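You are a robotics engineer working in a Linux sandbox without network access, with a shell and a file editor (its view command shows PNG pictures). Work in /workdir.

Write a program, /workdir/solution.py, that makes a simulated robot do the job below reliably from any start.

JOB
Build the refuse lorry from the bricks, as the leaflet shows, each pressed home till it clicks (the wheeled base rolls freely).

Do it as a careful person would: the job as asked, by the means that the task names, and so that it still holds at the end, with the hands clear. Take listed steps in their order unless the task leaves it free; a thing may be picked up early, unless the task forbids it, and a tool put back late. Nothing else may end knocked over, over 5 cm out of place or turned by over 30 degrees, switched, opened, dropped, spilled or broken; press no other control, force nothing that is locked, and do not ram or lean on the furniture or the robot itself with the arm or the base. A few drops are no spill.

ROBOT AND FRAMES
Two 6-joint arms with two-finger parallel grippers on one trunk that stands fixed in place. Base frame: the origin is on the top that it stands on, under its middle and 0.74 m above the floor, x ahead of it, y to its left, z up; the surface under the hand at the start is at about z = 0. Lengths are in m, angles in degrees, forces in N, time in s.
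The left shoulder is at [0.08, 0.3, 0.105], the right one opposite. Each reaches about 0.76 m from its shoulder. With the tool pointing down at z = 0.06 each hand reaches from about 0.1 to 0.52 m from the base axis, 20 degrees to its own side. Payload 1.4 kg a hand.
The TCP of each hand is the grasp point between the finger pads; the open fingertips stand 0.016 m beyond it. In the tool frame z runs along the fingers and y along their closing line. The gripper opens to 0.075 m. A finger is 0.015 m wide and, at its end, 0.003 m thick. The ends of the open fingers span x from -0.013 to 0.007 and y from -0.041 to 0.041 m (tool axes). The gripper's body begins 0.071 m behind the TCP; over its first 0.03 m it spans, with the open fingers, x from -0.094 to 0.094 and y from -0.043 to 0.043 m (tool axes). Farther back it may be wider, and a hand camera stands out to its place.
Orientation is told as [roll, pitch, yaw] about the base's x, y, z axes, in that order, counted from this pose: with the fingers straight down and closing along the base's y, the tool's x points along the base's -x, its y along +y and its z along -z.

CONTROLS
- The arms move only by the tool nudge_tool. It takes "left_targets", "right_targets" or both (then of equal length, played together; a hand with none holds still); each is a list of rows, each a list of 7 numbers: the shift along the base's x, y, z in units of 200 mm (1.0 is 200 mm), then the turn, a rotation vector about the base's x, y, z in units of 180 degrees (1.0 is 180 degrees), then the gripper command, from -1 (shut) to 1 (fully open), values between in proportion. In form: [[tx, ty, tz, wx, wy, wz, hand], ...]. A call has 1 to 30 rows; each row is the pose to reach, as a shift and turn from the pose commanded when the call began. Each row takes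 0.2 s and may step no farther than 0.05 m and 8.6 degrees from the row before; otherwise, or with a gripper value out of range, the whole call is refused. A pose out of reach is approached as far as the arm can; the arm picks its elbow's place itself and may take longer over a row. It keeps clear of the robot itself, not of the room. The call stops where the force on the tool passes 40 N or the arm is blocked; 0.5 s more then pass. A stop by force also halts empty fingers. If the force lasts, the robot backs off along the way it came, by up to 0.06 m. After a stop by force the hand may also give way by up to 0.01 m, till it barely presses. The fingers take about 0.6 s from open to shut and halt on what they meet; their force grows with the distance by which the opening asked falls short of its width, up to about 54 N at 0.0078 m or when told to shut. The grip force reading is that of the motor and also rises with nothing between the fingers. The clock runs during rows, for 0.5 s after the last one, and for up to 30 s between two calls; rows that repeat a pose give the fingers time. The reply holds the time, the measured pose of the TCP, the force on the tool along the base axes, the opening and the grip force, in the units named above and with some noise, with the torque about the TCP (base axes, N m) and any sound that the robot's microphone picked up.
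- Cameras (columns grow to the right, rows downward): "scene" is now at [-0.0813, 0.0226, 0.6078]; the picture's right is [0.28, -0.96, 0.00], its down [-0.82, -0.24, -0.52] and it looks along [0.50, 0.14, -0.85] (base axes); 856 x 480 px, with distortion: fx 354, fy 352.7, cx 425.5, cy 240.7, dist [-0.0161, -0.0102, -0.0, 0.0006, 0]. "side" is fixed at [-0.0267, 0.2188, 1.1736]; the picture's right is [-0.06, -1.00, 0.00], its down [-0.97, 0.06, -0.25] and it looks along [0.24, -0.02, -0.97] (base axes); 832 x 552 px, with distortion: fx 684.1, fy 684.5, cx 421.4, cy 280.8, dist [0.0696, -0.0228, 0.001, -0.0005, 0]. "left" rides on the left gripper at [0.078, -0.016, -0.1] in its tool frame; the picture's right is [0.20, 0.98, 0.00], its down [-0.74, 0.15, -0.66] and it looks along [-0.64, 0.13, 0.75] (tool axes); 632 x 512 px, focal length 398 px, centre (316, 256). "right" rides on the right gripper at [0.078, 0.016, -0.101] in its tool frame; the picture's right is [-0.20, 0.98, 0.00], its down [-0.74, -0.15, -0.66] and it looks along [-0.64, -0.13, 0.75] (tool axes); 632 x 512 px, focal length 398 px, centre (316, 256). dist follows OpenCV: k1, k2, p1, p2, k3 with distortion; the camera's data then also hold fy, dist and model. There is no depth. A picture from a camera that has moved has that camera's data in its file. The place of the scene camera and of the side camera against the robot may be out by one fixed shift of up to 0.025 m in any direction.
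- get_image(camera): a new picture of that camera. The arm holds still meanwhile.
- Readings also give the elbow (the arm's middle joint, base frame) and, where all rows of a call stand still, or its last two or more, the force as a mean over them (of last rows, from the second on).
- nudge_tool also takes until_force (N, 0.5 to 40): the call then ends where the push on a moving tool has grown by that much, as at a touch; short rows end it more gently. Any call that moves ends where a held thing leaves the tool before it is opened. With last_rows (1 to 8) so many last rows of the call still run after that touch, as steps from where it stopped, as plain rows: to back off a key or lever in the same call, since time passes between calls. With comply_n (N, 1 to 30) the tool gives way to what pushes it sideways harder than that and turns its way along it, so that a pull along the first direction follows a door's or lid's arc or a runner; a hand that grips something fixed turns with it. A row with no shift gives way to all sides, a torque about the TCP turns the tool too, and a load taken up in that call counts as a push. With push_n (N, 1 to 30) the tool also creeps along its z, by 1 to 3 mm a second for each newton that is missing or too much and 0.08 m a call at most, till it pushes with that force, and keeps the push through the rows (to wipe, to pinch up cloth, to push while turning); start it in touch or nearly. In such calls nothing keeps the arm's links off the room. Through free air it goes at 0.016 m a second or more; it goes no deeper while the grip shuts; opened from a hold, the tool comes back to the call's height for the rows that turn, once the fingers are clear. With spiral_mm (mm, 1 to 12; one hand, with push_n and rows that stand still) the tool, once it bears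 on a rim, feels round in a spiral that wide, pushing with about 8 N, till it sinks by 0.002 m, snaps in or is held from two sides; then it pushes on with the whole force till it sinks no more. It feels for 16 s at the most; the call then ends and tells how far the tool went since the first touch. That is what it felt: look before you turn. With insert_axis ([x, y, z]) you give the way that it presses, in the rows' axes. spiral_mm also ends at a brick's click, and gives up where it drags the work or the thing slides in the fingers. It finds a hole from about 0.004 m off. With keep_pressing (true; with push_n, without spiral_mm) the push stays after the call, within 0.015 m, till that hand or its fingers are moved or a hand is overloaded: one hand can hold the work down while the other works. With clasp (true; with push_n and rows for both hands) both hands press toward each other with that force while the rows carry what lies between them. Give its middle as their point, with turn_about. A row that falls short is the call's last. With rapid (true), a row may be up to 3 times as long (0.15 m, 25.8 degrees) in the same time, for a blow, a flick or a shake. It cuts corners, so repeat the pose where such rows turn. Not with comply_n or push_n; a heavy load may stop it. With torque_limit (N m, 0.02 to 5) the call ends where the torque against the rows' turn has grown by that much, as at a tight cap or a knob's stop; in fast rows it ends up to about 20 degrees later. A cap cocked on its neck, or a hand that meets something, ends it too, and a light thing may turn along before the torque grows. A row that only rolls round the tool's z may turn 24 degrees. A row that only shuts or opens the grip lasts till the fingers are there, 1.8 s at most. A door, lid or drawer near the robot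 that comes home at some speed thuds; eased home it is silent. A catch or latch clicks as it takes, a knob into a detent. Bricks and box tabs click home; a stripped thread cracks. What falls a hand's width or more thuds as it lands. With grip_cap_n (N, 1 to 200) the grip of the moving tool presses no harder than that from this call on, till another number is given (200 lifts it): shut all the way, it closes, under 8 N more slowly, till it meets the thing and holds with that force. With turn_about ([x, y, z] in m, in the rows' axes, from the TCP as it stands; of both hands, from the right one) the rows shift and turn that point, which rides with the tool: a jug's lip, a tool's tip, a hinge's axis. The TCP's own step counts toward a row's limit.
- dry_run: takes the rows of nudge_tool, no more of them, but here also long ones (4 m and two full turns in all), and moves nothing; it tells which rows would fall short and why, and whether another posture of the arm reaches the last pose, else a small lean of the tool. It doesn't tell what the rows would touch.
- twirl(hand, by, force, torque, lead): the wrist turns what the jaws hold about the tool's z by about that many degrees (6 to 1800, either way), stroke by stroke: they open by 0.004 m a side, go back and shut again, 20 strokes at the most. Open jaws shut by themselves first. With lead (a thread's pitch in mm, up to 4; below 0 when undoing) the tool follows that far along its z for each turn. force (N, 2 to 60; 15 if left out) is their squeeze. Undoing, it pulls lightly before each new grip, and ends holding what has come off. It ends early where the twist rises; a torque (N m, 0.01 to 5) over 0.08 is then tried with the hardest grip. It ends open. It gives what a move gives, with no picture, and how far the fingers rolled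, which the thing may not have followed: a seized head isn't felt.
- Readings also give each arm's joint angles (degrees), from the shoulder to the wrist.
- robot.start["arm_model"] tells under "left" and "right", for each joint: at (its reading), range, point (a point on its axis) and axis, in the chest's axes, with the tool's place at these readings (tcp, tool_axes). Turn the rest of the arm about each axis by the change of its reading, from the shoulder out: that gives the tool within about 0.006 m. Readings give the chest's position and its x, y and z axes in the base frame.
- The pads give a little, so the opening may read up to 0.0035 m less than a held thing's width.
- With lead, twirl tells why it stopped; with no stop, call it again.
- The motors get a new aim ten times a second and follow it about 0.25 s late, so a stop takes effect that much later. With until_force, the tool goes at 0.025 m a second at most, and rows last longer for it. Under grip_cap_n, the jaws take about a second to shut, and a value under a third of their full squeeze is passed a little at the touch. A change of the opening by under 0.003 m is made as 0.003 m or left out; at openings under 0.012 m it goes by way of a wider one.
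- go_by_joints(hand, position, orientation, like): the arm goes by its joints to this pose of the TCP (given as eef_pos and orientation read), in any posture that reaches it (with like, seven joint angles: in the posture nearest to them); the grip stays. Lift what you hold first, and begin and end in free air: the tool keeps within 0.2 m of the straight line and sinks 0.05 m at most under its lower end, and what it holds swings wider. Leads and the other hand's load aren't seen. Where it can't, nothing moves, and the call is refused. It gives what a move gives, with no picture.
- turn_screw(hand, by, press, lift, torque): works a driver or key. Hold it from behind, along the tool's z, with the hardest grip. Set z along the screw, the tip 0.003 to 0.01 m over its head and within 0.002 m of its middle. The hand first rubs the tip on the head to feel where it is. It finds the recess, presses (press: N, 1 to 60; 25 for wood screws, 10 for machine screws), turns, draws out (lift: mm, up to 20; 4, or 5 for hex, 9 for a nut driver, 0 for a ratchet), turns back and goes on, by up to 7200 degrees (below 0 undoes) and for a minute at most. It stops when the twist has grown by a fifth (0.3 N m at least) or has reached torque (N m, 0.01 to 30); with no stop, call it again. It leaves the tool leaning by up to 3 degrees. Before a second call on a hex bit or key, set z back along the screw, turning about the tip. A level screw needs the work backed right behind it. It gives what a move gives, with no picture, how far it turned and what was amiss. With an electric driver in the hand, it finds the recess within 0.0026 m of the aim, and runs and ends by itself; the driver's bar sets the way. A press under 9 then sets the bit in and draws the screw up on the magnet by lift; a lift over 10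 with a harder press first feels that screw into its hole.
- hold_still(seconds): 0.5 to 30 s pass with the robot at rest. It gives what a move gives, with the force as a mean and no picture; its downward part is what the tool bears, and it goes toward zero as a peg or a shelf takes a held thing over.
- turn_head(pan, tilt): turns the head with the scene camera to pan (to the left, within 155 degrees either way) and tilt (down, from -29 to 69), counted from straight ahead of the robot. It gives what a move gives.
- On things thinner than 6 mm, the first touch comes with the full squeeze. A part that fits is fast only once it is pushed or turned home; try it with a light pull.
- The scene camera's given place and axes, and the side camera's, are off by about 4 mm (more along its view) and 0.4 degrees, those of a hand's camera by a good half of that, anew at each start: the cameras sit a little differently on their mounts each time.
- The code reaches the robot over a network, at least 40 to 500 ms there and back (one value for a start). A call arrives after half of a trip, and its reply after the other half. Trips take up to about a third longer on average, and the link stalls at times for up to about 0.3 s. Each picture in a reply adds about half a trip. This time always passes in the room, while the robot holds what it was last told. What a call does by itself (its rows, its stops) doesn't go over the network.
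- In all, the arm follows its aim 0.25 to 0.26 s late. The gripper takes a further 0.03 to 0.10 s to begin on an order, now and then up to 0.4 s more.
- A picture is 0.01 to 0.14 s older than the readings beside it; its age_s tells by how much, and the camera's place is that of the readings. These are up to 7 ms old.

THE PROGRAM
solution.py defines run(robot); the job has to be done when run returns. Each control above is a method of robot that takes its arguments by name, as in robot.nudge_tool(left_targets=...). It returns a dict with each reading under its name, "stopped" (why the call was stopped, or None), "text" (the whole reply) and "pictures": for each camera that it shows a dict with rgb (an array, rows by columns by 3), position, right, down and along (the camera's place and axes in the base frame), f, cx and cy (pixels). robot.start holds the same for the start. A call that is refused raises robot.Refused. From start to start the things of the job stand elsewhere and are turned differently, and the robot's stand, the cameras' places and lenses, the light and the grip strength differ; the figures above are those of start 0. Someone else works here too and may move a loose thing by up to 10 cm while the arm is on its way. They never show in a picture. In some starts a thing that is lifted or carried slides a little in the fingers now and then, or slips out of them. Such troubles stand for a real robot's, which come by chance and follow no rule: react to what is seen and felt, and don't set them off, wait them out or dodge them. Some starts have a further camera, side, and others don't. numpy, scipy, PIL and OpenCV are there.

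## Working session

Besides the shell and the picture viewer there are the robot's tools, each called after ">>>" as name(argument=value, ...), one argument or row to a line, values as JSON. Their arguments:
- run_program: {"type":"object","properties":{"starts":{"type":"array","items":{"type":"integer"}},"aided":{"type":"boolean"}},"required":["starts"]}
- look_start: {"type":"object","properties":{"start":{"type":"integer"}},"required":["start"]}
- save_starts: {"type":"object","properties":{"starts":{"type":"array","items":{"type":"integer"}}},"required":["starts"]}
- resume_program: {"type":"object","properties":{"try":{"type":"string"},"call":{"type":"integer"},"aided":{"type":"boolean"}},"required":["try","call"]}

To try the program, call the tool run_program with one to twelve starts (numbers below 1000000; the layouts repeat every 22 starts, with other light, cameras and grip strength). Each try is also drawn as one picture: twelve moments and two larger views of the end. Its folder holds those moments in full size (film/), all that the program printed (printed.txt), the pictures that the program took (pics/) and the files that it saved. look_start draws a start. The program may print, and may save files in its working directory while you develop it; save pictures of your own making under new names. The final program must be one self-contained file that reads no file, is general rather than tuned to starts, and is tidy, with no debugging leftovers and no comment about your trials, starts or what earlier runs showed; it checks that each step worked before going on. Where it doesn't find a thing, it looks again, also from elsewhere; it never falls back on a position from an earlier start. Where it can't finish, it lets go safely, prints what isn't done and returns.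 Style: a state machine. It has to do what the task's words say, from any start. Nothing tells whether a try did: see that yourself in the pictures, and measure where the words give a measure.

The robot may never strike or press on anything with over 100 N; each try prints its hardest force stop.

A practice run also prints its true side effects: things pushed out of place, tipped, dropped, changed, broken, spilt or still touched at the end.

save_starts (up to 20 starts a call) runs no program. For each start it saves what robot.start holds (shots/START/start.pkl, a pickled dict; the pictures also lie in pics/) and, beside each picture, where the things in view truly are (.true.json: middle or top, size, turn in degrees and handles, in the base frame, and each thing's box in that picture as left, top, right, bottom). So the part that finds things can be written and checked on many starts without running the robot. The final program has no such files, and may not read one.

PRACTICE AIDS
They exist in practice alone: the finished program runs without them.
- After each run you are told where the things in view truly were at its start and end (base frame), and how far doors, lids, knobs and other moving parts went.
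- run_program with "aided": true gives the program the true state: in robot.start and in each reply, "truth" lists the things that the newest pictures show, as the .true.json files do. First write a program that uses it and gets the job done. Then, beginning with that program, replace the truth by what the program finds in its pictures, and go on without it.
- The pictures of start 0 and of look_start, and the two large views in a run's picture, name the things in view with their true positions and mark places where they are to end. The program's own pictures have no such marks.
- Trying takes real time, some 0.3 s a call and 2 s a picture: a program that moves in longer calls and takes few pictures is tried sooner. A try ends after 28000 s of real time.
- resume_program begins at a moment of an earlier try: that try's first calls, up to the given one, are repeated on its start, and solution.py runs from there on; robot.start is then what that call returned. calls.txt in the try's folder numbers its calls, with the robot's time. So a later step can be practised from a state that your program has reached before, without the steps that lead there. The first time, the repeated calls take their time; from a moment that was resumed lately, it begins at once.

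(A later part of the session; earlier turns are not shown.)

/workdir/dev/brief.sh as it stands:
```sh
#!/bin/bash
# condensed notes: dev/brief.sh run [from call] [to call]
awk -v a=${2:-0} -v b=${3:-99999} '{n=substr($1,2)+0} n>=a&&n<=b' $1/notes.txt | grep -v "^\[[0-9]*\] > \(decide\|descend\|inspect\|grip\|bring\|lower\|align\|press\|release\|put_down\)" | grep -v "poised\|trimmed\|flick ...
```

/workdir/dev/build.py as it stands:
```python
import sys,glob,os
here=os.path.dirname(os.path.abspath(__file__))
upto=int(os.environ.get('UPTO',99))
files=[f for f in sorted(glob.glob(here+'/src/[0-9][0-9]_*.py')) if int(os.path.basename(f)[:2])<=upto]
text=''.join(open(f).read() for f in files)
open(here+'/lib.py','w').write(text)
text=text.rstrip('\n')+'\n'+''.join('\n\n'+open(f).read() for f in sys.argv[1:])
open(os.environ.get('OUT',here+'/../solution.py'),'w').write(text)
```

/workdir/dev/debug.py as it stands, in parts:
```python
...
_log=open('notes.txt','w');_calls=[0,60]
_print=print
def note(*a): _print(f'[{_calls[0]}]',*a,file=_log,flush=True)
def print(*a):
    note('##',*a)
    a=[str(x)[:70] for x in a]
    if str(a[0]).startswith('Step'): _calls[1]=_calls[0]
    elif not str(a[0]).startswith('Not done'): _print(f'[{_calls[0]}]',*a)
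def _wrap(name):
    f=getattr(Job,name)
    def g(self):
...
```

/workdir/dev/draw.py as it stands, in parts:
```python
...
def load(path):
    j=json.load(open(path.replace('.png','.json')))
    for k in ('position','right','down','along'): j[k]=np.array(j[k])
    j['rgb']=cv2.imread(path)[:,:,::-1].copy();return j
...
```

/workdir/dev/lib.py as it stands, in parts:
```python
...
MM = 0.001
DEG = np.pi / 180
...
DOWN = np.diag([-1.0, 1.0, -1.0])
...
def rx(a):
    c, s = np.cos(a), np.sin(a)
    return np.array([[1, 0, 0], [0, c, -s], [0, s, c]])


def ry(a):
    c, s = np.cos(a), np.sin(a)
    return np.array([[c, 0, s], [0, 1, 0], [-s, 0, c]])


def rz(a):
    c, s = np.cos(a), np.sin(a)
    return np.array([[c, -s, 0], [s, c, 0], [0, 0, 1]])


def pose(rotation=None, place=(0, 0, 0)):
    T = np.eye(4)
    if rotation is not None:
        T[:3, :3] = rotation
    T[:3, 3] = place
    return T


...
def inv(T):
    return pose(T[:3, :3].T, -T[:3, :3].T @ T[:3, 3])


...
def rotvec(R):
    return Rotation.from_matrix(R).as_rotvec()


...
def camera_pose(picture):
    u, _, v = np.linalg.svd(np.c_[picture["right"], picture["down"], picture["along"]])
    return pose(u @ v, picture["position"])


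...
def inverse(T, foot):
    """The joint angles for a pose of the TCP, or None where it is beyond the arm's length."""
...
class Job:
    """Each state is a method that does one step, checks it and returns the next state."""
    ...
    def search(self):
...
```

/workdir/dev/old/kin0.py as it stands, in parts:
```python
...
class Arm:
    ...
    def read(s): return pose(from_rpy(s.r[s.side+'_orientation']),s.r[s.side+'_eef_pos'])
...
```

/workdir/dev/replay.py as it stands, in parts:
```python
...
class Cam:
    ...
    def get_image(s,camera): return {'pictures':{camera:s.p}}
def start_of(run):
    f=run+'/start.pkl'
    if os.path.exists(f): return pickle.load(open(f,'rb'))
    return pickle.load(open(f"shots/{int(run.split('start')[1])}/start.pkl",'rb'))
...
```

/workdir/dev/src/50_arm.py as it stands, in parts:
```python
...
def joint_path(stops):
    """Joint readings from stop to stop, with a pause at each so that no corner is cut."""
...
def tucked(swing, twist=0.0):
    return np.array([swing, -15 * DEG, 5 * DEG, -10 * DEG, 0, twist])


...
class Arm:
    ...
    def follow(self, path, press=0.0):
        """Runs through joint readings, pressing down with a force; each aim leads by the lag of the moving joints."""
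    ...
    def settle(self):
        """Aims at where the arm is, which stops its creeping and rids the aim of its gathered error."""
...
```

```bash
cd /workdir; cp solution.py dev/solution_030.py
python3 - <<'EOF'
s=open('dev/debug.py').read()
s=s.replace("""    elif not str(a[0]).startswith('Not done'): _print(f'[{_calls[0]}]',*a)""","""    elif not str(a[0]).startswith('Not done'):
        _said[a[0][:30]]+=1
        if _said[a[0][:30]]<3: _print(f'[{_calls[0]}]',*a)""").replace("_print=print","_print=print;_said=Counter()")
open('dev/debug.py','w').write(s)
EOF
dev/brief.sh runs/030_start11 690 900 | cut -c1-170; cat dev/pics.py; cat dev/replay.py
```

```text
[691] put [ 1.8  1.3  1.1 -0.2  0.5 -0. ] [-0.8  0.1  2.7]
[694] > reach 37 left window frame [ 0.32  0.48 34.12] tilt 0 w 0.064 to None
[701] down [-0.5  1.1  0.8 -0.3  0.1  0.3] [ 0.1 -0.3  1.2]
[704] held 0.0628 0.76 [ 0.4 -0.6  0.4  0.4 -0.5  0.1]
   (1 aligns) [710] ## align: the lorry is not where it was (0.36, 0.78, 0.93)
[710] > recover 38
[717] put [0.7 0.2 0.9 0.1 0.3 0.1] [0.  0.1 2.4]
[720] > reach 38 left window frame [  0.32   0.48 -55.77] tilt 0 w 0.064 to None
[725] down [ 0.9  0.5 -0.9 -0.   0.  -0.3] [-0.6  0.1  1. ]
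[728] held 0.0628 0.73 [ 0.2  1.2 -1.6 -0.1 -0.1 -0.1]
   (2 aligns) [737]   align [ 0.11 -0.01  0.06] h 4.2 [1.  0.2] (0.63, 0.69, 0.58)
[740]   hard [ 0.7  0.5  3.9 -0.4 -0.3 -0.3] [-2.3  0.5 30.4] [-0.2  0.5  4. ] (0.64, 0.73, 0.58)
   (6 aligns) [756]   align [0.04 0.33 0.18] h 3.2 [-0.7  0.1] (0.6, 0.69, 0.58)
[759]   hard [ 0.6 -0.1  4.  -0.4  1.9 -0.3] [-1.9  1.  28.8] [-0.3 -0.2  4.4] (0.6, 0.74, 0.58)
   (7 aligns) [776]   align [0.07 0.36 0.14] h 3.3 [-3.5  0.2] (0.63, 0.68, 0.58)
[779]   hard [-1.6 -1.  -1.3 -1.1  2.7 -0. ] [-1.7  1.2 26.8] [0.6 0.1 4.2] (0.49, 0.72, 0.46)
[783]   inspect 0.71 [0.82, 0.44, 0.42] 179 True
[783] ## Step 7: the window frame is home.
[783] > reach 41 left grey tile [ 0.61  0.52 52.98] tilt 32 w 0.064 to [ 0.33  0.48 34.19]
[786] ## descend: the way to the grey tile is no longer free
[786] > recover 41
[790] > reach 42 left grey tile [ 0.62  0.52 53.03] tilt 40 w 0.064 to [ 0.33  0.48 34.19]
[795] down [ 0.9  0.  -1.9 -0.2 -0.2 -0.4] [-0.5  0.8  7.9]
[798] held 0.0628 0.8 [ 0.1 -0.9 -0.5 -2.6  0.   0. ]
[801] put [ 1.6  1.1  0.5 -0.1  0.2 -0.2] [-0.1 -0.1  2.1]
[804] > reach 42 left grey tile [ 0.32  0.48 34.21] tilt 0 w 0.064 to None
[816] down [-1.1  2.5  1.1 -0.5  0.1  0.3] [-0.2 -0.7  4.5]
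[819] held 0.0628 0.81 [-0.1 -0.2  0.   0.8 -0.3  0.3]
   (7 aligns) [837]   align [0.33 0.24 0.03] h 5.5 [-0.2  0.4] (0.77, 0.78, 0.82)
[840]   hard [ 0.7  0.4 -0.2 -1.1  0.3  0.4] [ 0.6  0.  29.4] [0.  0.4 3.8] (0.71, 0.88, 0.57)
[844]   inspect 0.71 [0.63, 0.65, 0.46] 138 True
[844] ## stands proud
[844] ## Step 8: the grey tile is home.
[844] > reach 44 right orange plate [  0.33  -0.13 100.1 ] tilt 0 w 0.064 to [  0.18  -0.   159.03]
[850] down [ 1.7  0.8  1.2  0.3  0.1 -0.3] [0.  0.2 2.8]
[853] held 0.0628 0.81 [-0.  -1.5  0.9  0.3  0.1 -0.2]
[856] put [ 0.2 -0.8 -0.1  0.   0.3  0.2] [-1.1 -0.1  4.2]
[859] > reach 44 left orange plate [  0.18  -0.   159.09] tilt 0 w 0.064 to None
[866] down [ 0.  -0.6  1.4 -0.   0.2 -0.1] [0.3 0.7 1.6]
[869] held 0.0628 0.83 [ 0.1 -1.3  1.1  1.   0.1 -0.1]
   (10 aligns) [893]   align [0.35 0.   0.17] h 4.1 [-1.1  0.4] (0.73, 0.8, 0.91)
[896] ## press: the lorry is not where it was (0.17, 0.31, 0.09)
[896] > recover 46
[899] ## recover: there is nowhere to put the orange plate
[899] > recover 46
import sys,os;sys.path.insert(0,os.path.dirname(__file__));from draw import *
def pics(run):
    """call number -> picture path"""
    calls=[l.split() for l in open(run+'/calls.txt') if l[0].isdigit()]
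    nums=[int(c[0]) for c in calls if c[3]=='get_image']
    fs=sorted(glob.glob(run+'/pics/*.png'),key=lambda f:int(os.path.basename(f).split('_')[0]))
    fs=[f for f in fs if not os.path.basename(f).startswith('000_')]
    return dict(zip(nums[::-1],fs[::-1]))
def readings(run,f):
    side=f.split('_')[-1][:-4];S=pickle.load(open(f"shots/{int(run.split('start')[1])%22}/start.pkl",'rb'))
    foot=np.r_[S['arm_model'][side]['point'][0][:2],S['chest position'][2]]
    roll,pitch,yaw=np.array(S[side+'_orientation'])*DEG
    mount=inv(pose(rz(yaw)@ry(pitch)@rx(roll)@DOWN,S[side+'_eef_pos']))@camera_pose(S['pictures'][side])
    return inverse(camera_pose(load(f))@inv(mount),foot)
if __name__=='__main__':
    # pics.py run first last [step] [cols] [scale]: contact sheet of the pictures of these calls
    run=sys.argv[1];P=pics(run);a=[float(x) for x in sys.argv[2:]]+[None]*3;ims=[]
    for n in [n for n in sorted(P) if a[0]<=n<=a[1]][::int(a[2] or 1)]:
        im=cv2.imread(P[n])[:,:,::-1].copy();s=a[4] or 1;im=cv2.resize((255*(im/255.)**0.8).astype(np.uint8),None,fx=s,fy=s,interpolation=cv2.INTER_AREA)
        cv2.putText(im,str(n),(5,20),0,0.7,(255,0,0),2);ims.append(im)
    sheet(ims,int(a[3] or 3),'dev/t.png')
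import sys,os;sys.path.insert(0,os.path.dirname(__file__));from pics import *
import time,re
class Cam:
    def __init__(s,p): s.p=p
    def get_image(s,camera): return {'pictures':{camera:s.p}}
def start_of(run):
    f=run+'/start.pkl'
    if os.path.exists(f): return pickle.load(open(f,'rb'))
    return pickle.load(open(f"shots/{int(run.split('start')[1])}/start.pkl",'rb'))
def rebuild(run,last=None,verbose=False,skip=()):
    """replays the pictures of a run up to a call (default: the end of study_base)"""
    class Rb: start=start_of(run)
    if last is None: last=int(re.search(r'\[(\d+)\] > decide',open(run+'/notes.txt').read())[1])
    w=World();L,R=Arm(Rb,'left',w),Arm(Rb,'right',w);L.other,R.other=R,L;A=dict(left=L,right=R);P=pics(run)
    w.room=Room([View(load(P[n])) for n in sorted(P) if 'scene' in P[n]][:3],[L.foot,R.foot]);w.unseen=1.0*w.room.is_open(w.cells,8*MM);views={}
    for n in sorted(P):
        side=P[n].split('_')[-1][:-4]
        if n>last or side not in A or n in skip: continue
        a=A[side];a.robot=Cam(load(P[n]));v=a.look();old=set(w.things);w.survey(v);views[n]=v
        if verbose: print(n,side,(a.q/DEG).round(),'+',[t.kind.name for t in w.things if t not in old],'-',[t.kind.name for t in old if t not in w.things])
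    w.room.register(w.things)
    return w,L,R,views
def truth(s):
    return json.load(open(f'shots/{s%22}/pics/000_scene.true.json'))['things']
def plan_picture(w,k=420,extra=()):
    X,Y=np.meshgrid(np.arange(0.85,-0.2,-1/k),np.arange(0.95,-0.8,-1/k),indexing='ij');P=np.dstack([X,Y,0*X]);im=np.zeros(X.shape+(3,),np.uint8)
    for v in w.room.views:
        x=np.dstack([v.sample(v.rgb[...,c],P) for c in range(3)]);im=np.where(x.sum(2,keepdims=True)>0,x,im).astype(np.uint8)
    px=lambda p:(np.c_[(0.95-p[:,1])*k,(0.85-p[:,0])*k]).astype(np.int32)
    for s in w.room.fixtures+w.room.plates: cv2.polylines(im,[cv2.convexHull(px(s.corners))],True,(255,0,0),1)
    for t in w.things:
        for s in t.bulk(): cv2.polylines(im,[cv2.convexHull(px(s.corners))],True,(255,0,255),1)
    return im
if __name__=='__main__':
    ims=[]
    for path in sys.argv[1:]:
        w,L,R,views=rebuild(path);s=int(re.search(r'start(\d+)',path)[1]);E=[]
        for t in truth(s):
            x=min(w.things,key=lambda x:np.linalg.norm(x.middle()[:2]-t['centre'][:2]));e=(x.middle()[:2]-t['centre'][:2])/MM;E.append(np.linalg.norm(e))
            if E[-1]>6: print('  ',t['name'],x.kind.name,e)
        print(path,len(w.things),'err',np.mean(E).round(1),np.max(E).round(1))
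        for a in(L,R):
            i=a.calibration.index;m=w.estimate.mean[i];sd=np.sqrt(np.diag(w.estimate.covariance))[i]
            print('  ',m[:9]/DEG,'shift',m[15:18]/MM,'lean',m[18:20]/DEG,'+-',sd[18:20]/DEG,'mount',m[20:23]/MM,'+-',sd[20:23]/MM)
        ims.append(plan_picture(w))
    sheet(ims,2,'dev/t.png')
```

```bash
cd /workdir; python3 dev/pics.py runs/030_start11 868 900 1 4 0.6; dev/brief.sh runs/030_start13 560 1112 | grep -v "down\|put\|reach\|recover" | cut -c1-150
```

```text
[575] held 0.0625 0.81 [-0.5 -1.6 -1.  -0.5 -0.2 -0.4]
   (3 aligns) [585]   align [ 0.05 -0.01 -0.07] h 5.3 [-0.2  0.2] (0.71, 0.74, 0.75)
[588]   hard [ 0.2 -0.5  0.4 -2.3  0.1 -0.2] [-1.8  0.6 28.3] [1.4 0.3 6.6] (0.71, 0.79, 0.68)
[592]   inspect 0.72 [0.83, 0.36, 0.38] 278 True
[592] ## Step 6: the green 2x4 brick is home.
[600] held 0.0625 0.8 [-0.5 -1.  -1.6 -0.2 -0.3 -0.3]
   (10 aligns) [626]   align [0.15 0.5  0.11] h 4.7 [-0.3  0.2] (0.63, 0.72, 0.47)
[627] > start_over 36
   (10 aligns) [653]   align [ 0.17  0.51 -0.03] h 4.4 [-0.   0.2] (0.64, 0.73, 0.46)
[654] > start_over 37
[655] ## start_over: the orange 1x4 brick will not go home
[673] held 0.0625 0.78 [-0.4 -1.  -2.1 -0.3 -0.4 -0.1]
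   (10 aligns) [697]   align [-0.25  0.63  0.16] h 4.2 [-0.4  0.4] (0.65, 0.72, 0.43)
[698] > start_over 39
[699] ## start_over: the orange 1x4 brick will not go home
[716] held 0.0625 0.79 [-0.6 -1.  -0.8 -0.7  0.   0.3]
   (10 aligns) [740]   align [0.2  0.45 0.02] h 4.5 [-0.2  0.1] (0.66, 0.76, 0.43)
[743]   hard [ 0.4  0.6 -0.5 -1.3  0.6 -0.5] [-2.3  0.1 27.7] [-0.2  0.1  4.3] (0.69, 0.0, 0.0)
[747]   inspect 0.69 [0.76, 0.45, 0.33] 165 True
[747] ## Step 7: the orange 1x4 brick is home.
[757] held 0.0626 0.81 [ 0.4  4.2 -0.1  0.3 -0.3  0. ]
[757] ## bring: the orange 1x4 brick sits badly in the fingers
[773] held 0.0625 0.81 [ 0.5  1.4 -1.2  0.9  0.2 -0.1]
   (10 aligns) [797]   align [0.12 0.46 0.16] h 5.5 [ 0.3 -0.1] (0.71, 0.76, 0.65)
[800]   hard [ 0.5  0.9 -0.9 -1.3  0.6 -0.4] [-2.4  0.6 27.3] [ 0.5 -0.5  5.4] (0.72, 0.83, 0.5)
[804]   inspect 0.7 [0.68, 0.54, 0.41] 166 True
[804] ## Step 7: the orange 1x4 brick is home.
[812] held 0.0627 0.74 [ 0.6  2.6 -1.8 -0.  -0.2  0.5]
   (1 aligns) [818] ## align: the lorry is not where it was (0.3, 0.71, 0.77)
[837] held 0.0626 0.71 [ 0.5  2.1 -1.5  0.4  0.3  0. ]
   (10 aligns) [861]   align [-0.5  -2.73 -0.02] h 33.1 [1.1 1.5] (0.63, 0.72, 0.61)
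[862] > start_over 47
[863] ## start_over: the window frame will not go home
[867] !! nudge_tool ['t: 1347.5', "left joints allow a turn about the tool's z of: [120.0, -120.0]", 'stopped in row 7 (left hand): the held thing lef
[868] ## The window frame has fallen.
[870] > search 47
[879] > search 48
[891] held 0.0623 0.74 [ 0.7  2.5  2.   1.3  0.3 -0.2]
[899] > search 48
[910] held 0.0626 0.64 [-0.7 -3.   0.4 -2.  -0.1 -0.1]
[925] held 0.0626 0.72 [-0.6 -2.5 -0.6 -0.3 -0.3  0.1]
   (1 aligns) [931] ## align: the lorry is not where it was (0.35, 0.77, 0.77)
[949] held 0.0626 0.73 [-0.6 -2.1 -0.4 -0.3 -0.2 -0.1]
   (7 aligns) [967]   align [-0.31  0.21 -0.03] h 5.0 [-0.3  0.3] (0.55, 0.69, 0.58)
[970]   hard [ 0.1  0.1 -0.1 -1.2  0.1 -0.2] [-2.4  0.5 27.7] [-0.1 -1.4  5.5] (0.57, 0.73, 0.44)
[974]   inspect 0.63 [0.78, 0.53, 0.51] 180 True
[974] ## Step 7: the window frame is home.
[982] held 0.0308 0.74 [-0.8  0.6  0.7  0.2  1.3 -0. ]
[996] held 0.0627 0.86 [ 0.7 -0.5  1.3 -0.7  0.1 -0.5]
   (8 aligns) [1016]   align [-0.01  0.39 -0.03] h 4.9 [ 0.2 -0.4] (0.67, 0.82, 0.82)
[1019]   hard [ 0.  -1.   0.2 -3.2  0.1 -0.7] [-1.1  0.2 27.6] [-0.4  0.   5.2] (0.59, 0.89, 0.62)
[1023]   inspect 0.62 [0.59, 0.53, 0.3] 138 True
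[1023] ## Step 8: the grey tile is home.
[1036] held 0.0628 0.79 [ 0.6 -0.4  0.4 -0.8 -0.1 -0.3]
[1057] held 0.0627 0.82 [-0.6 -0.6  0.9 -0.9 -0.7 -0.5]
   (10 aligns) [1082]   align [-0.03  0.49 -0.07] h 6.3 [-0.1 -0.1] (0.63, 0.81, 0.91)
[1083] > start_over 57
   (9 aligns) [1108]   align [0.01 0.45 0.01] h 4.4 [-0.4  0.3] (0.63, 0.81, 0.91)
[1111] ## press: the lorry is not where it was (0.21, 0.75, 0.66)
```

View /workdir/dev/t.png

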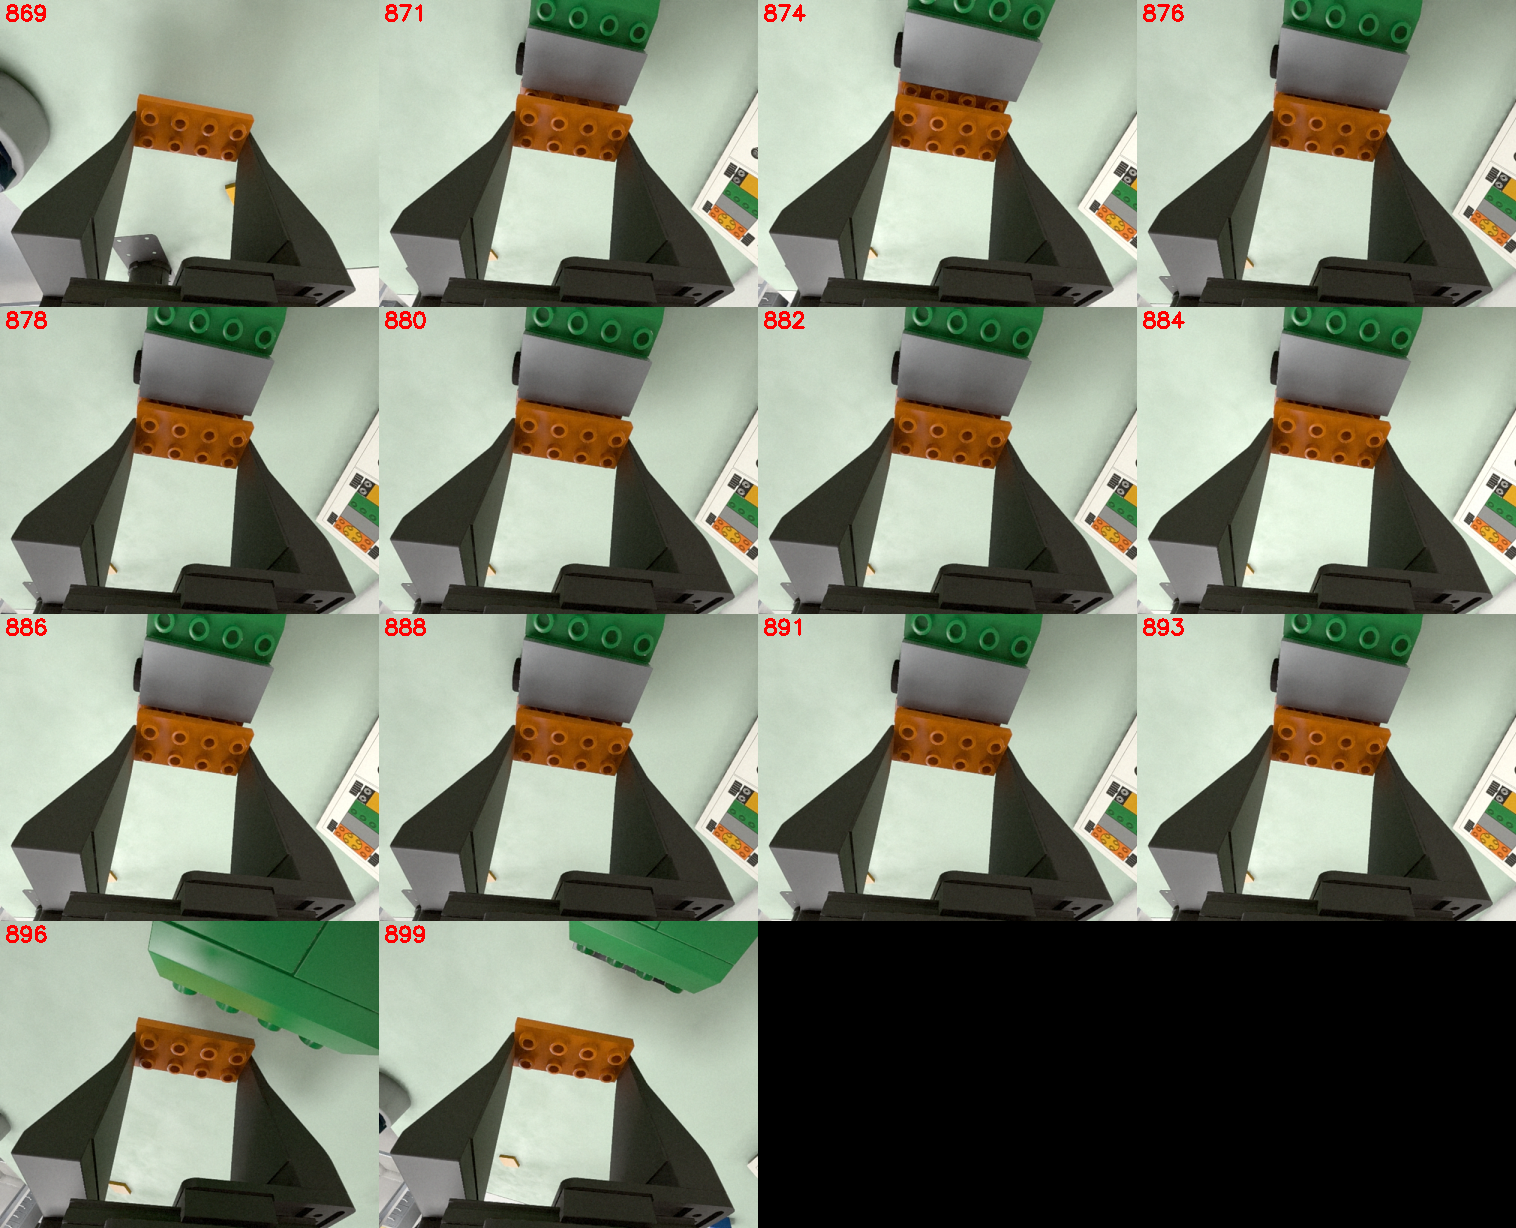

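```bash
cd /workdir; awk '{n=substr($1,2)+0} n>=1083&&n<=1111' runs/030_start13/notes.txt | cut -c1-130; echo; awk '{n=substr($1,2)+0} n>=871&&n<=896' runs/030_start11/notes.txt | cut -c1-130
```

```text
[1083]     flick [-0.    0.16 -0.  ] [-0.18  0.31 -0.01] [0.6  0.6  1.18]
[1083] > start_over 57
[1085] > bring 57
[1087] > lower 57
[1089] > align 57
[1090]   align [1.57 3.44 0.04] h 3.1 [-1.4  0.4] (0.58, 0.83, 0.91)
[1092]   align [-2.73  1.33  0.08] h 3.8 [-0.5  0.9] (0.62, 0.82, 0.91)
[1093]     flick [-0.63  0.42  0.  ] [-0.75  0.33 -0.  ] [0.6  0.65 1.18]
[1094]   align [ 0.47  0.76 -0.01] h 3.9 [-0.6  0.3] (0.63, 0.82, 0.91)
[1095]     flick [ 0.11  0.24 -0.  ] [-0.15  0.24  0.05] [1.05 0.66 1.18]
[1096]     flick [ 0.11  0.   -0.  ] [ 0.33 -0.05 -0.08] [1.01 0.66 1.18]
[1097]   align [-0.97  0.75 -0.  ] h 4.0 [-0.5  0.6] (0.63, 0.82, 0.91)
[1098]     flick [-0.22  0.24 -0.  ] [-0.14  0.19 -0.  ] [0.65 0.68 1.18]
[1099]   align [-0.81  0.77  0.02] h 3.9 [-0.5  0.6] (0.63, 0.82, 0.91)
[1100]     flick [-0.18  0.25  0.  ] [-0.18  0.2  -0.06] [0.65 0.71 1.18]
[1101]   align [-0.45  0.78  0.08] h 3.9 [-0.5  0.5] (0.61, 0.82, 0.91)
[1102]     flick [-0.1   0.25  0.  ] [-0.06  0.3  -0.09] [0.68 0.68 1.18]
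[1103]   align [-0.15  0.47 -0.  ] h 4.0 [-0.4  0.5] (0.61, 0.83, 0.91)
[1104]     flick [-0.    0.15 -0.  ] [-0.13  0.24 -0.03] [0.68 0.62 1.18]
[1105]   align [-0.27  0.46  0.03] h 4.1 [-0.4  0.4] (0.62, 0.82, 0.91)
[1106]     flick [-0.06  0.15  0.  ] [-0.02  0.21 -0.11] [0.84 0.6  1.18]
[1107]     flick [-0.06  0.    0.  ] [-0.08  0.02  0.03] [0.82 0.6  1.18]
[1108]   align [0.01 0.45 0.01] h 4.4 [-0.4  0.3] (0.63, 0.81, 0.91)
[1108] > press 58
[1111] ## press: the lorry is not where it was (0.21, 0.75, 0.66)
[1111] > recover 58

[871] > lower 45
[873] > align 45
[874]   align [0.61 6.79 0.15] h 2.2 [ 1.2 -0.2] (0.7, 0.81, 0.91)
[876]   align [ 0.5  -0.47  0.13] h 4.1 [-1.   0.4] (0.73, 0.8, 0.91)
[877]     flick [ 0.11 -0.15  0.  ] [ 0.08 -0.27 -0.23] [0.66 0.77 1.02]
[878]   align [0.5  0.5  0.13] h 3.9 [-0.9  0.3] (0.73, 0.8, 0.91)
[879]     flick [0.11 0.16 0.  ] [ 0.17  0.16 -0.26] [0.62 1.05 1.02]
[880]   align [ 0.51 -0.28  0.13] h 4.2 [-1.   0.4] (0.74, 0.8, 0.91)
[881]     flick [ 0.12 -0.09  0.  ] [ 0.13 -0.16 -0.26] [0.62 0.73 1.02]
[882]   align [0.47 0.09 0.15] h 4.0 [-1.   0.3] (0.74, 0.8, 0.91)
[883]     flick [0.11 0.   0.  ] [ 0.12 -0.09 -0.28] [0.61 0.73 1.02]
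[884]   align [0.45 0.11 0.14] h 4.1 [-1.   0.3] (0.73, 0.81, 0.91)
[885]     flick [0.1 0.  0. ] [ 0.11 -0.09 -0.26] [0.6  0.73 1.02]
[886]   align [0.41 0.18 0.16] h 4.1 [-1.   0.4] (0.73, 0.81, 0.91)
[887]     flick [0.09 0.   0.  ] [ 0.12 -0.09 -0.25] [0.6  0.73 1.02]
[888]   align [0.43 0.22 0.16] h 4.0 [-1.   0.4] (0.74, 0.81, 0.91)
[889]     flick [0.1  0.07 0.  ] [ 0.13  0.01 -0.27] [0.6  1.21 1.02]
[890]     flick [0.   0.07 0.  ] [-0.09  0.31 -0.07] [0.6  1.12 1.02]
[891]   align [ 0.46 -0.84  0.1 ] h 4.5 [-1.2  0.4] (0.74, 0.8, 0.91)
[892]     flick [ 0.11 -0.27  0.  ] [ 0.12 -0.31 -0.24] [0.6  0.71 1.02]
[893]   align [0.35 0.   0.17] h 4.1 [-1.1  0.4] (0.73, 0.8, 0.91)
[893] > press 46
[896] ## press: the lorry is not where it was (0.17, 0.31, 0.09)
[896] > recover 46
```

```bash
cd /workdir; cat > dev/hard.py <<'EOF'
import sys,re,glob,numpy as np
np.set_printoptions(precision=1,suppress=True,linewidth=200)
rows={}
for f in sum([glob.glob(f'runs/{r}_start*/notes.txt') for r in sys.argv[1:]],[]):
    k=0;n=0;tries=0
    for l in open(f):
        if '  align' in l: n+=1
        if '  hard' in l:
            v=np.array(re.search(r'hard \[([^\]]*)\]',l)[1].split(),float);rows.setdefault(k,[]).append((v,n));n=0
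        if '## Step' in l: k+=1;n=0
for k in sorted(rows):
    V=np.array([v for v,n in rows[k]]);ok=V[:,2]<1.8
    print(k,'ok',ok.sum(),'miss',(~ok).sum(),'aligns',np.mean([n for v,n in rows[k]]).round(1),'mean',V[ok].mean(0),'sd',V[ok].std(0))
EOF
python3 dev/hard.py 028 030
```

```text
0 ok 15 miss 0 aligns 4.7 mean [-0.1  0.2 -0.  -0.9 -0.  -0. ] sd [0.1 0.1 0.1 0.3 0.1 0.1]
1 ok 15 miss 0 aligns 5.1 mean [-0.1  0.2  0.  -0.6  0.1  0.1] sd [0.1 0.1 0.2 0.2 0.1 0.1]
2 ok 14 miss 0 aligns 4.4 mean [-0.3 -0.3 -0.4 -1.  -0.1  0. ] sd [0.2 0.1 0.4 0.5 0.2 0.1]
3 ok 13 miss 0 aligns 4.4 mean [ 0.3 -0.2 -0.5 -0.9  0.3  0.1] sd [0.2 0.1 0.2 0.3 0.4 0.1]
4 ok 13 miss 0 aligns 6.1 mean [ 0.3 -0.2 -0.2 -1.1  0.   0.1] sd [0.2 0.1 0.4 0.4 0.3 0.1]
5 ok 13 miss 1 aligns 6.3 mean [ 0.1 -0.1  0.1 -0.9  0.5 -0. ] sd [0.1 0.1 0.2 0.3 0.4 0.2]
6 ok 13 miss 0 aligns 3.9 mean [-0.2 -0.1 -0.  -0.7 -0.2 -0. ] sd [0.1 0.1 0.2 0.5 0.4 0.1]
7 ok 13 miss 0 aligns 3.6 mean [-0.1  0.1 -0.  -0.7 -0.1 -0.1] sd [0.1 0.1 0.2 0.3 0.3 0.1]
8 ok 12 miss 0 aligns 4.6 mean [-0.   0.1 -0.2 -0.9  0.1  0. ] sd [0.1 0.1 0.2 0.1 0.2 0.1]
9 ok 12 miss 1 aligns 3.8 mean [ 0.1  0.  -0.1 -1.3  0.1  0. ] sd [0.3 0.1 0.5 0.5 0.5 0.2]
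10 ok 11 miss 0 aligns 3.8 mean [ 0.2 -0.2  0.1 -1.1  0.1 -0.1] sd [0.1 0.1 0.4 0.6 0.3 0.1]
11 ok 11 miss 0 aligns 6.8 mean [ 0.5 -0.2 -1.  -0.8  0.4 -0.1] sd [0.2 0.3 0.5 0.3 0.5 0.2]
12 ok 11 miss 1 aligns 4.3 mean [ 0.4 -0.3 -0.9 -1.1  0.9 -0.2] sd [0.3 0.5 0.6 0.3 0.8 0.2]
13 ok 11 miss 3 aligns 5.4 mean [-0.4 -0.3 -0.4 -0.7  0.5 -0.1] sd [0.5 0.3 0.4 0.4 0.8 0.1]
14 ok 11 miss 0 aligns 3.7 mean [ 0.1 -0.2  0.2 -1.6  0.1 -0.1] sd [0.2 0.3 0.3 0.6 0.5 0.3]
15 ok 9 miss 1 aligns 5.0 mean [ 0.1 -0.4 -0.5 -1.7  0.3 -0.2] sd [0.1 0.3 0.4 0.5 0.4 0. ]
16 ok 8 miss 1 aligns 5.7 mean [ 0.  -0.4 -1.3 -0.7 -0.5  0.2] sd [0.3 0.5 1.1 0.4 0.5 0.2]
17 ok 6 miss 4 aligns 5.8 mean [-0.1 -0.2 -0.9 -0.6 -0.2 -0.1] sd [0.2 0.4 1.2 0.5 0.2 0.2]
18 ok 5 miss 2 aligns 6.3 mean [-0.2 -0.2 -1.1 -1.2 -0.4  0. ] sd [0.2 0.3 0.5 0.5 0.2 0.1]
19 ok 5 miss 0 aligns 4.8 mean [ 0.3 -0.2 -0.3 -1.6  0.4  0.1] sd [0.3 0.1 0.4 0.3 0.4 0.2]
```

```bash
cd /workdir; cat > /tmp/m.py <<'EOF'
import sys;sys.path.insert(0,'dev');from replay import *
np.set_printoptions(precision=3,suppress=True,linewidth=200)
for i,s in enumerate((11,13,10,2,17,21)):
    S=start_of(f'runs/030_start{s}');side='left'
    if i==0: print(S['arm_model'][side]);print(S['pictures'][side]);print(S[side+'_eef_pos'],S[side+'_orientation'],S[side+'_joint angles'] if side+'_joint angles' in S else list(S))
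    foot=np.r_[S['arm_model'][side]['point'][0][:2],S['chest position'][2]]
    roll,pitch,yaw=np.array(S[side+'_orientation'])*DEG
    T=pose(rz(yaw)@ry(pitch)@rx(roll)@DOWN,S[side+'_eef_pos'])
    M=S['arm_model'][side];u,_,v=np.linalg.svd(np.array(M['tool_axes']).T);T2=pose(u@v,np.array(M['tcp'])+S['chest position'])
    at=np.array(M['at'])
    print(s,inverse(T,foot)/DEG,inverse(T2,foot)/DEG,at)
EOF
python3 /tmp/m.py; head -c 1200 runs/030_start11/calls.txt; ls runs/030_start11
```

```text
{'at': [0.52, 25.25, 0.0, 76.24, 79.14, 89.46, 0.67], 'range': [[-148.0, 173.0], [-88.0, 118.0], [0.0, 0.0], [2.0, 175.0], [-88.0, 88.0], [2.0, 178.0], [-118.0, 118.0]], 'point': [[0.06, 0.3, -0.0409], [0.08, 0.2998, 0.0], [0.08, 0.2998, 0.0], [0.1926, 0.2988, 0.2388], [0.4447, 0.2965, 0.2488], [0.4833, 0.2962, 0.1743], [0.4434, 0.2962, 0.1395]], 'axis': [[0.0, 0.0, -1.0], [0.0091, 1.0, 0.0], [0.0, 0.0, 0.0], [0.0091, 1.0, 0.0], [0.0091, 1.0, 0.0], [0.9999, -0.0091, -0.0111], [0.0112, 0.0094, 0.9999]], 'slides': [False, False, False, False, False, False, False], 'tcp': [0.398, 0.2948, 0.009], 'tool_axes': [[-0.9999, -0.0026, 0.0113], [-0.0027, 1.0, -0.0093], [-0.0112, -0.0094, -0.9999]]}
{'position': array([0.32 , 0.279, 0.215]), 'right': array([-0.205,  0.979, -0.007]), 'down': array([0.745, 0.161, 0.648]), 'along': array([ 0.635,  0.127, -0.762]), 'f': 397.5, 'cx': 316.0, 'cy': 256.0, 'age_s': 0.022}
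[0.3981, 0.2949, 0.114] [-0.5, 0.6, 0.1] [0.5, 25.3, 0.0, 76.2, 79.1, 89.5, 0.7]
11 [ -0.533  25.243 -13.784 -10.865  -0.507   0.633] [ -0.542  25.238 -13.746 -10.854  -0.543   0.691] [ 0.52 25.25  0.   76.24 79.14 89.46  0.67]
13 [ -0.543  25.241 -13.936 -10.816  -0.608   0.943] [ -0.524  25.292 -13.999 -10.752  -0.597   0.874] [ 0.54 25.29  0.   76.02 79.23 89.4   0.89]
10 [ -0.51   25.203 -11.983 -12.428  -0.611   0.81 ] [ -0.49   25.183 -11.958 -12.452  -0.619   0.807] [ 0.5  25.22  0.   77.99 77.56 89.38  0.82]
2 [ -0.595  25.079 -13.595 -10.791  -0.608   0.695] [ -0.614  25.136 -13.626 -10.784  -0.633   0.713] [ 0.61 25.14  0.   76.37 79.22 89.37  0.71]
17 [ -0.495  25.098 -13.687 -10.82   -0.707   0.695] [ -0.526  25.093 -13.681 -10.827  -0.663   0.752] [ 0.53 25.11  0.   76.31 79.17 89.34  0.75]
21 [ -0.439  25.085 -12.976 -11.719  -0.805   0.739] [ -0.452  25.128 -13.1   -11.599  -0.764   0.801] [ 0.44 25.14  0.   76.88 78.41 89.24  0.79]
1 5.1 s nudge_tool
2 10.1 s nudge_tool
3 12.0 s turn_head
4 12.2 s get_image
5 13.9 s turn_head
6 14.0 s get_image
7 15.7 s turn_head
8 15.9 s get_image
9 24.5 s nudge_tool
10 28.2 s nudge_tool
11 28.3 s get_image
12 31.1 s nudge_tool
13 31.3 s get_image
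14 38.2 s nudge_tool
15 39.4 s nudge_tool
16 39.6 s get_image
17 42.5 s nudge_tool
18 42.6 s get_image
19 49.0 s nudge_tool
20 49.2 s get_image
21 56.1 s nudge_tool
22 56.3 s get_image
23 58.7 s nudge_tool
24 58.8 s get_image
25 65.2 s nudge_tool
26 65.3 s get_image
27 71.5 s nudge_tool
28 71.7 s get_image
29 78.5 s nudge_tool
30 78.7 s get_image
31 81.9 s nudge_tool
32 82.0 s get_image
33 82.4 s dry_run
34 82.6 s dry_run
35 82.8 s dry_run
36 82.9 s dry_run
37 83.1 s dry_run
38 83.3 s dry_run
39 83.4 s dry_run
40 83.6 s dry_run
41 84.4 s go_by_joints
42 90.6 s nudge_tool
43 93.7 s nudge_tool
44 93.8 s get_image
45 97.1 s nudge_tool
46 97.2 s get_image
47 97.6 s dry_run
48 101.2 s nudge_tool
49 101.4 s get_image
50 104.7 s nudge_tool
51 104.9 s get_image
52 110.0 s nudge_tool
53 113.7 s nudge_tool
54 113.8 s get_image
55 116.9 s nudge_tool
56 117.1 s get_image
57 120.5 s nudge_tool
58 120.6 s get_image
59 127.5 s nudge_tool
60 129.2calls.txt
film
film.png
map.pkl
notes.txt
pics
printed.txt
solution.py
start.pkl
```

```bash
cd /workdir; cat > /tmp/m.py <<'EOF'
import sys,re,glob,numpy as np
np.set_printoptions(precision=2,suppress=True,linewidth=200)
for f in sorted(glob.glob('runs/030_start*/notes.txt')):
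    R=[];prev=''
    for l in open(f):
        if 'flick' in l:
            a,b,c=[np.array(x.split(),float) for x in re.findall(r'\[([^\]]*)\]',l)[1:]]
            R.append(np.r_[np.where(a==0,b,np.nan),'flick' in prev,int(l[1:l.index(']')])])
        prev=l
    if len(R)<30: continue
    R=np.array(R);A=R[R[:,3]==0];B=R[R[:,3]==1]
    print(f[5:17],'first',np.nanmean(A[:,:3],0),np.nanstd(A[:,:3],0),'later',np.nanmean(B[:,:3],0),np.nanstd(B[:,:3],0))
    if '11' in f: print(A[~np.isnan(A[:,2])][:,[4,2]].T)
EOF
python3 /tmp/m.py; cat runs/030_start11/pics/$(ls runs/030_start11/pics | grep json | tail -1)
```

```text
030_start10/ first [ 0.08 -0.04  0.03] [0.1  0.05 0.16] later [-0.    0.01  0.02] [0.01 0.03 0.08]
030_start11/ first [ 0.06 -0.04 -0.14] [0.07 0.05 0.15] later [-0.03 -0.    0.02] [0.05 0.04 0.08]
[[ 99.   112.   114.   116.   157.   159.   184.   186.   191.   194.   196.   239.   285.   298.   312.   314.   318.   320.   333.   385.   387.   392.   394.   396.   410.   440.   553.   610.
  632.   634.   636.   699.   735.   751.   753.   755.   766.   771.   773.   775.   826.   828.   830.   832.   834.   836.   877.   879.   881.   883.   885.   887.   889.   892.  ]
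 [ -0.06  -0.01  -0.05  -0.02   0.06   0.03   0.15   0.18   0.15   0.2    0.28  -0.22  -0.29  -0.15  -0.1   -0.27  -0.22  -0.25  -0.01  -0.01   0.    -0.02  -0.04  -0.03  -0.1   -0.01  -0.25  -0.14
   -0.26  -0.26  -0.26  -0.28  -0.19  -0.19  -0.19  -0.3   -0.26  -0.22  -0.27  -0.21  -0.26  -0.25  -0.25  -0.27  -0.22  -0.21  -0.23  -0.26  -0.26  -0.28  -0.26  -0.25  -0.27  -0.24]]
030_start13/ first [-0.12  0.05 -0.02] [0.06 0.09 0.08] later [ 0.03 -0.    0.01] [0.08 0.04 0.08]
030_start15/ first [-0.06  0.02  0.08] [0.08 0.05 0.16] later [0.02 0.02 0.01] [0.1  0.05 0.15]
030_start17/ first [-0.14  0.07  0.28] [0.07 0.03 0.14] later [ 0.01  0.   -0.  ] [0.06 0.04 0.09]
030_start2/n first [ 0.04  0.04 -0.04] [0.09 0.05 0.16] later [-0.   -0.   -0.01] [0.03 0.04 0.07]
030_start21/ first [0.02 0.02 0.17] [0.07 0.04 0.16] later [0.07 0.01 0.03] [0.04 0.06 0.06]
{"position": [0.3329, 0.3071, 0.2452], "right": [0.9992, 0.0177, -0.0337], "down": [0.0366, -0.6888, 0.724], "along": [-0.0103, -0.7248, -0.6889], "f": 397.5, "cx": 316.0, "cy": 256.0, "age_s": 0.032}
```

```bash
cd /workdir; cat > /tmp/x1.py <<'EOF'
import pickle
def note(*a): pass
def run(robot):
    j=Job(robot);a=j.arms[0];L=[]
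    strip=lambda r:{k:(v if k!='pictures' else {c:{x:y for x,y in p.items() if x!='rgb'} for c,p in v.items()}) for k,v in r.items()}
    L.append((strip(robot.start),strip(robot.start)))
    a.follow(joint_path([a.q,tucked(a.q[0])]))
    for q in [(0,-10,0,-15,0,0),(0,-10,0,-15,0,90),(0,-10,0,-15,0,-90),(-30,-10,-10,-15,30,-90),(-30,-10,-10,-45,-30,0),(20,-10,-10,-45,-30,60),(20,0,-20,-15,30,-60),(0,-10,0,-15,0,0)]:
        a.follow(joint_path([a.q,np.array(q)*DEG]));a.settle()
        r=robot.hold_still(seconds=2)
        for i in range(2):
            p=robot.get_image(camera='left');L.append((strip(r),strip(p)));r=robot.hold_still(seconds=0.5)
    print(list(p),p['text'][:300])
    pickle.dump(L,open('pairs.pkl','wb'))
EOF
python3 dev/build.py /tmp/x1.py
```

```text
(no output)
```

>>> run_program(
  starts=[17],
)

```text
start 17: the program ran to its end; ended at 94 s after 58 calls; force stops 0; side effects: none; picture: runs/031_start17/film.png
truly, at the start (base frame, m): dark grey wheeled base middle [0.375, 0.217, 0.018], turned 91.0 degrees; green two-by-four brick middle [0.475, 0.246, 0.012], turned 130.0 degrees; green two-by-four brick middle [0.487, 0.169, 0.012], turned 166.0 degrees; black two-by-four building plate middle [0.253, 0.034, 0.005], turned 136.0 degrees; black two-by-four building plate middle [0.201, -0.038, 0.005], turned 2.0 degrees; orange two-by-four brick middle [0.219, 0.153, 0.012], turned -76.0 degrees; white two-by-four building plate middle [0.605, 0.595, 0.005], turned -63.0 degrees; white two-by-four building plate middle [0.336, 0.448, 0.005], turned 18.0 degrees; green two-by-four brick middle [0.527, 0.488, 0.012], turned -97.0 degrees; green two-by-four brick middle [0.178, 0.322, 0.012], turned 178.0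 degrees; green two-by-four sloped brick middle [0.093, 0.154, 0.012], turned -91.0 degrees; green two-by-four brick middle [0.282, -0.18, 0.012], turned -42.0 degrees; orange one-by-four brick middle [0.243, 0.28, 0.012], turned -79.0 degrees; orange one-by-four brick middle [0.148, 0.538, 0.012], turned 9.0 degrees; white one-by-four window frame middle [0.274, 0.679, 0.021], turned -173.0 degrees; grey two-by-four building tile middle [0.382, 0.35, 0.003], turned 71.0 degrees
truly, at the end (base frame, m): dark grey wheeled base middle [0.375, 0.217, 0.018], turned 91.0 degrees; green two-by-four brick middle [0.475, 0.246, 0.012], turned 130.0 degrees; green two-by-four brick middle [0.487, 0.169, 0.012], turned 166.0 degrees; black two-by-four building plate middle [0.253, 0.034, 0.005], turned 136.0 degrees; black two-by-four building plate middle [0.201, -0.038, 0.005], turned 2.0 degrees; orange two-by-four brick middle [0.219, 0.153, 0.012], turned -76.0 degrees; white two-by-four building plate middle [0.605, 0.595, 0.005], turned -63.0 degrees; white two-by-four building plate middle [0.336, 0.448, 0.005], turned 18.0 degrees; green two-by-four brick middle [0.527, 0.488, 0.012], turned -97.0 degrees; green two-by-four brick middle [0.178, 0.322, 0.012], turned 178.0 degrees; green two-by-four sloped brick middle [0.093, 0.154, 0.012], turned -91.0 degrees; green two-by-four brick middle [0.282, -0.18, 0.012], turned -42.0 degrees; orange one-by-four brick middle [0.243, 0.28, 0.012], turned -79.0 degrees; orange one-by-four brick middle [0.148, 0.538, 0.012], turned 9.0 degrees; white one-by-four window frame middle [0.274, 0.679, 0.021], turned -173.0 degrees; grey two-by-four building tile middle [0.382, 0.35, 0.003], turned 71.0 degrees
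['stopped', 'text', 'taken', 'pictures'] taken
```

```bash
cd /workdir; cat > /tmp/m.py <<'EOF'
import sys;sys.path.insert(0,'dev');from replay import *
np.set_printoptions(precision=2,suppress=True,linewidth=200)
L=pickle.load(open('runs/031_start17/pairs.pkl','rb'));M0=None
for r,p in L:
    roll,pitch,yaw=np.array(r['left_orientation'])*DEG
    T=pose(rz(yaw)@ry(pitch)@rx(roll)@DOWN,r['left_eef_pos']);C=camera_pose(p['pictures']['left']);M=inv(T)@C
    if M0 is None: M0=M;print(M[:3,3]/MM)
    d=M[:3,3]-M0[:3,3]
    print(np.array(r['left_joint angles']),'tool',d/MM,rotvec(M[:3,:3]@M0[:3,:3].T)/DEG,'world',T[:3,:3]@d/MM)
EOF
python3 /tmp/m.py
```

```text
[  77.21  -16.16 -100.41]
[ 0.5 25.1  0.  76.3 79.2 89.3  0.8] tool [0. 0. 0.] [0. 0. 0.] world [0. 0. 0.]
[-0.3 -9.5  0.  90.2 75.3 89.9 -0.1] tool [0.44 0.48 0.08] [0.04 0.04 0.08] world [-0.37  0.48 -0.25]
[-0.3 -9.5  0.  90.2 75.3 89.9 -0.1] tool [0.44 0.48 0.08] [0.04 0.04 0.08] world [-0.37  0.48 -0.25]
[  0.2 -10.1   0.   90.   75.1  89.8  89.9] tool [ 0.3  -0.56  0.44] [-0.   -0.03  0.07] world [ 0.69 -0.31 -0.16]
[  0.2 -10.1   0.   90.   75.1  89.8  89.9] tool [ 0.3  -0.56  0.44] [-0.   -0.03  0.08] world [ 0.69 -0.31 -0.16]
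[ -0.2  -9.5   0.   90.   75.   90.  -90.2] tool [1.44 0.59 0.27] [ 0.13 -0.04  0.01] world [0.65 1.44 0.  ]
[ -0.2  -9.5   0.   90.   75.   90.  -90.2] tool [1.44 0.59 0.27] [ 0.13 -0.04  0.  ] world [0.65 1.44 0.  ]
[ 30.2 -10.3   0.   80.1  74.7 119.8 -89.8] tool [1.56 0.29 0.2 ] [ 0.16 -0.08  0.05] world [0.63 1.31 0.66]
[ 30.2 -10.3   0.   80.2  74.7 119.8 -89.8] tool [1.61 0.19 0.28] [ 0.17 -0.08  0.05] world [0.63 1.41 0.56]
[29.8 -9.4  0.  79.7 45.8 60.1 -0.1] tool [ 0.57  0.61 -0.25] [ 0.07  0.04 -0.  ] world [ 0.18  0.66 -0.55]
[29.8 -9.4  0.  79.7 45.8 60.1 -0.1] tool [ 0.57  0.61 -0.25] [ 0.06  0.04 -0.  ] world [ 0.18  0.66 -0.55]
[-20.3 -10.5   0.   80.7  44.9  60.7  60.3] tool [ 0.11 -0.    0.67] [ 0.02 -0.03  0.03] world [ 0.58 -0.22 -0.27]
[-20.3 -10.5   0.   80.7  44.9  60.7  60.3] tool [ 0.11 -0.    0.67] [ 0.02 -0.03  0.03] world [ 0.58 -0.22 -0.27]
[-19.9   0.4   0.   69.9  75.  119.7 -60. ] tool [0.34 0.48 0.3 ] [0.06 0.   0.12] world [-0.02  0.65  0.14]
[-19.9   0.4   0.   69.9  75.  119.7 -60. ] tool [0.34 0.48 0.3 ] [0.06 0.   0.12] world [-0.02  0.65  0.14]
[  0.  -10.1   0.   90.2  74.3  90.   -0.1] tool [0.22 0.34 0.07] [0.08 0.01 0.04] world [-0.17  0.34 -0.16]
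[  0.  -10.1   0.   90.2  74.3  90.   -0.1] tool [0.22 0.34 0.07] [0.08 0.01 0.04] world [-0.17  0.34 -0.16]
```

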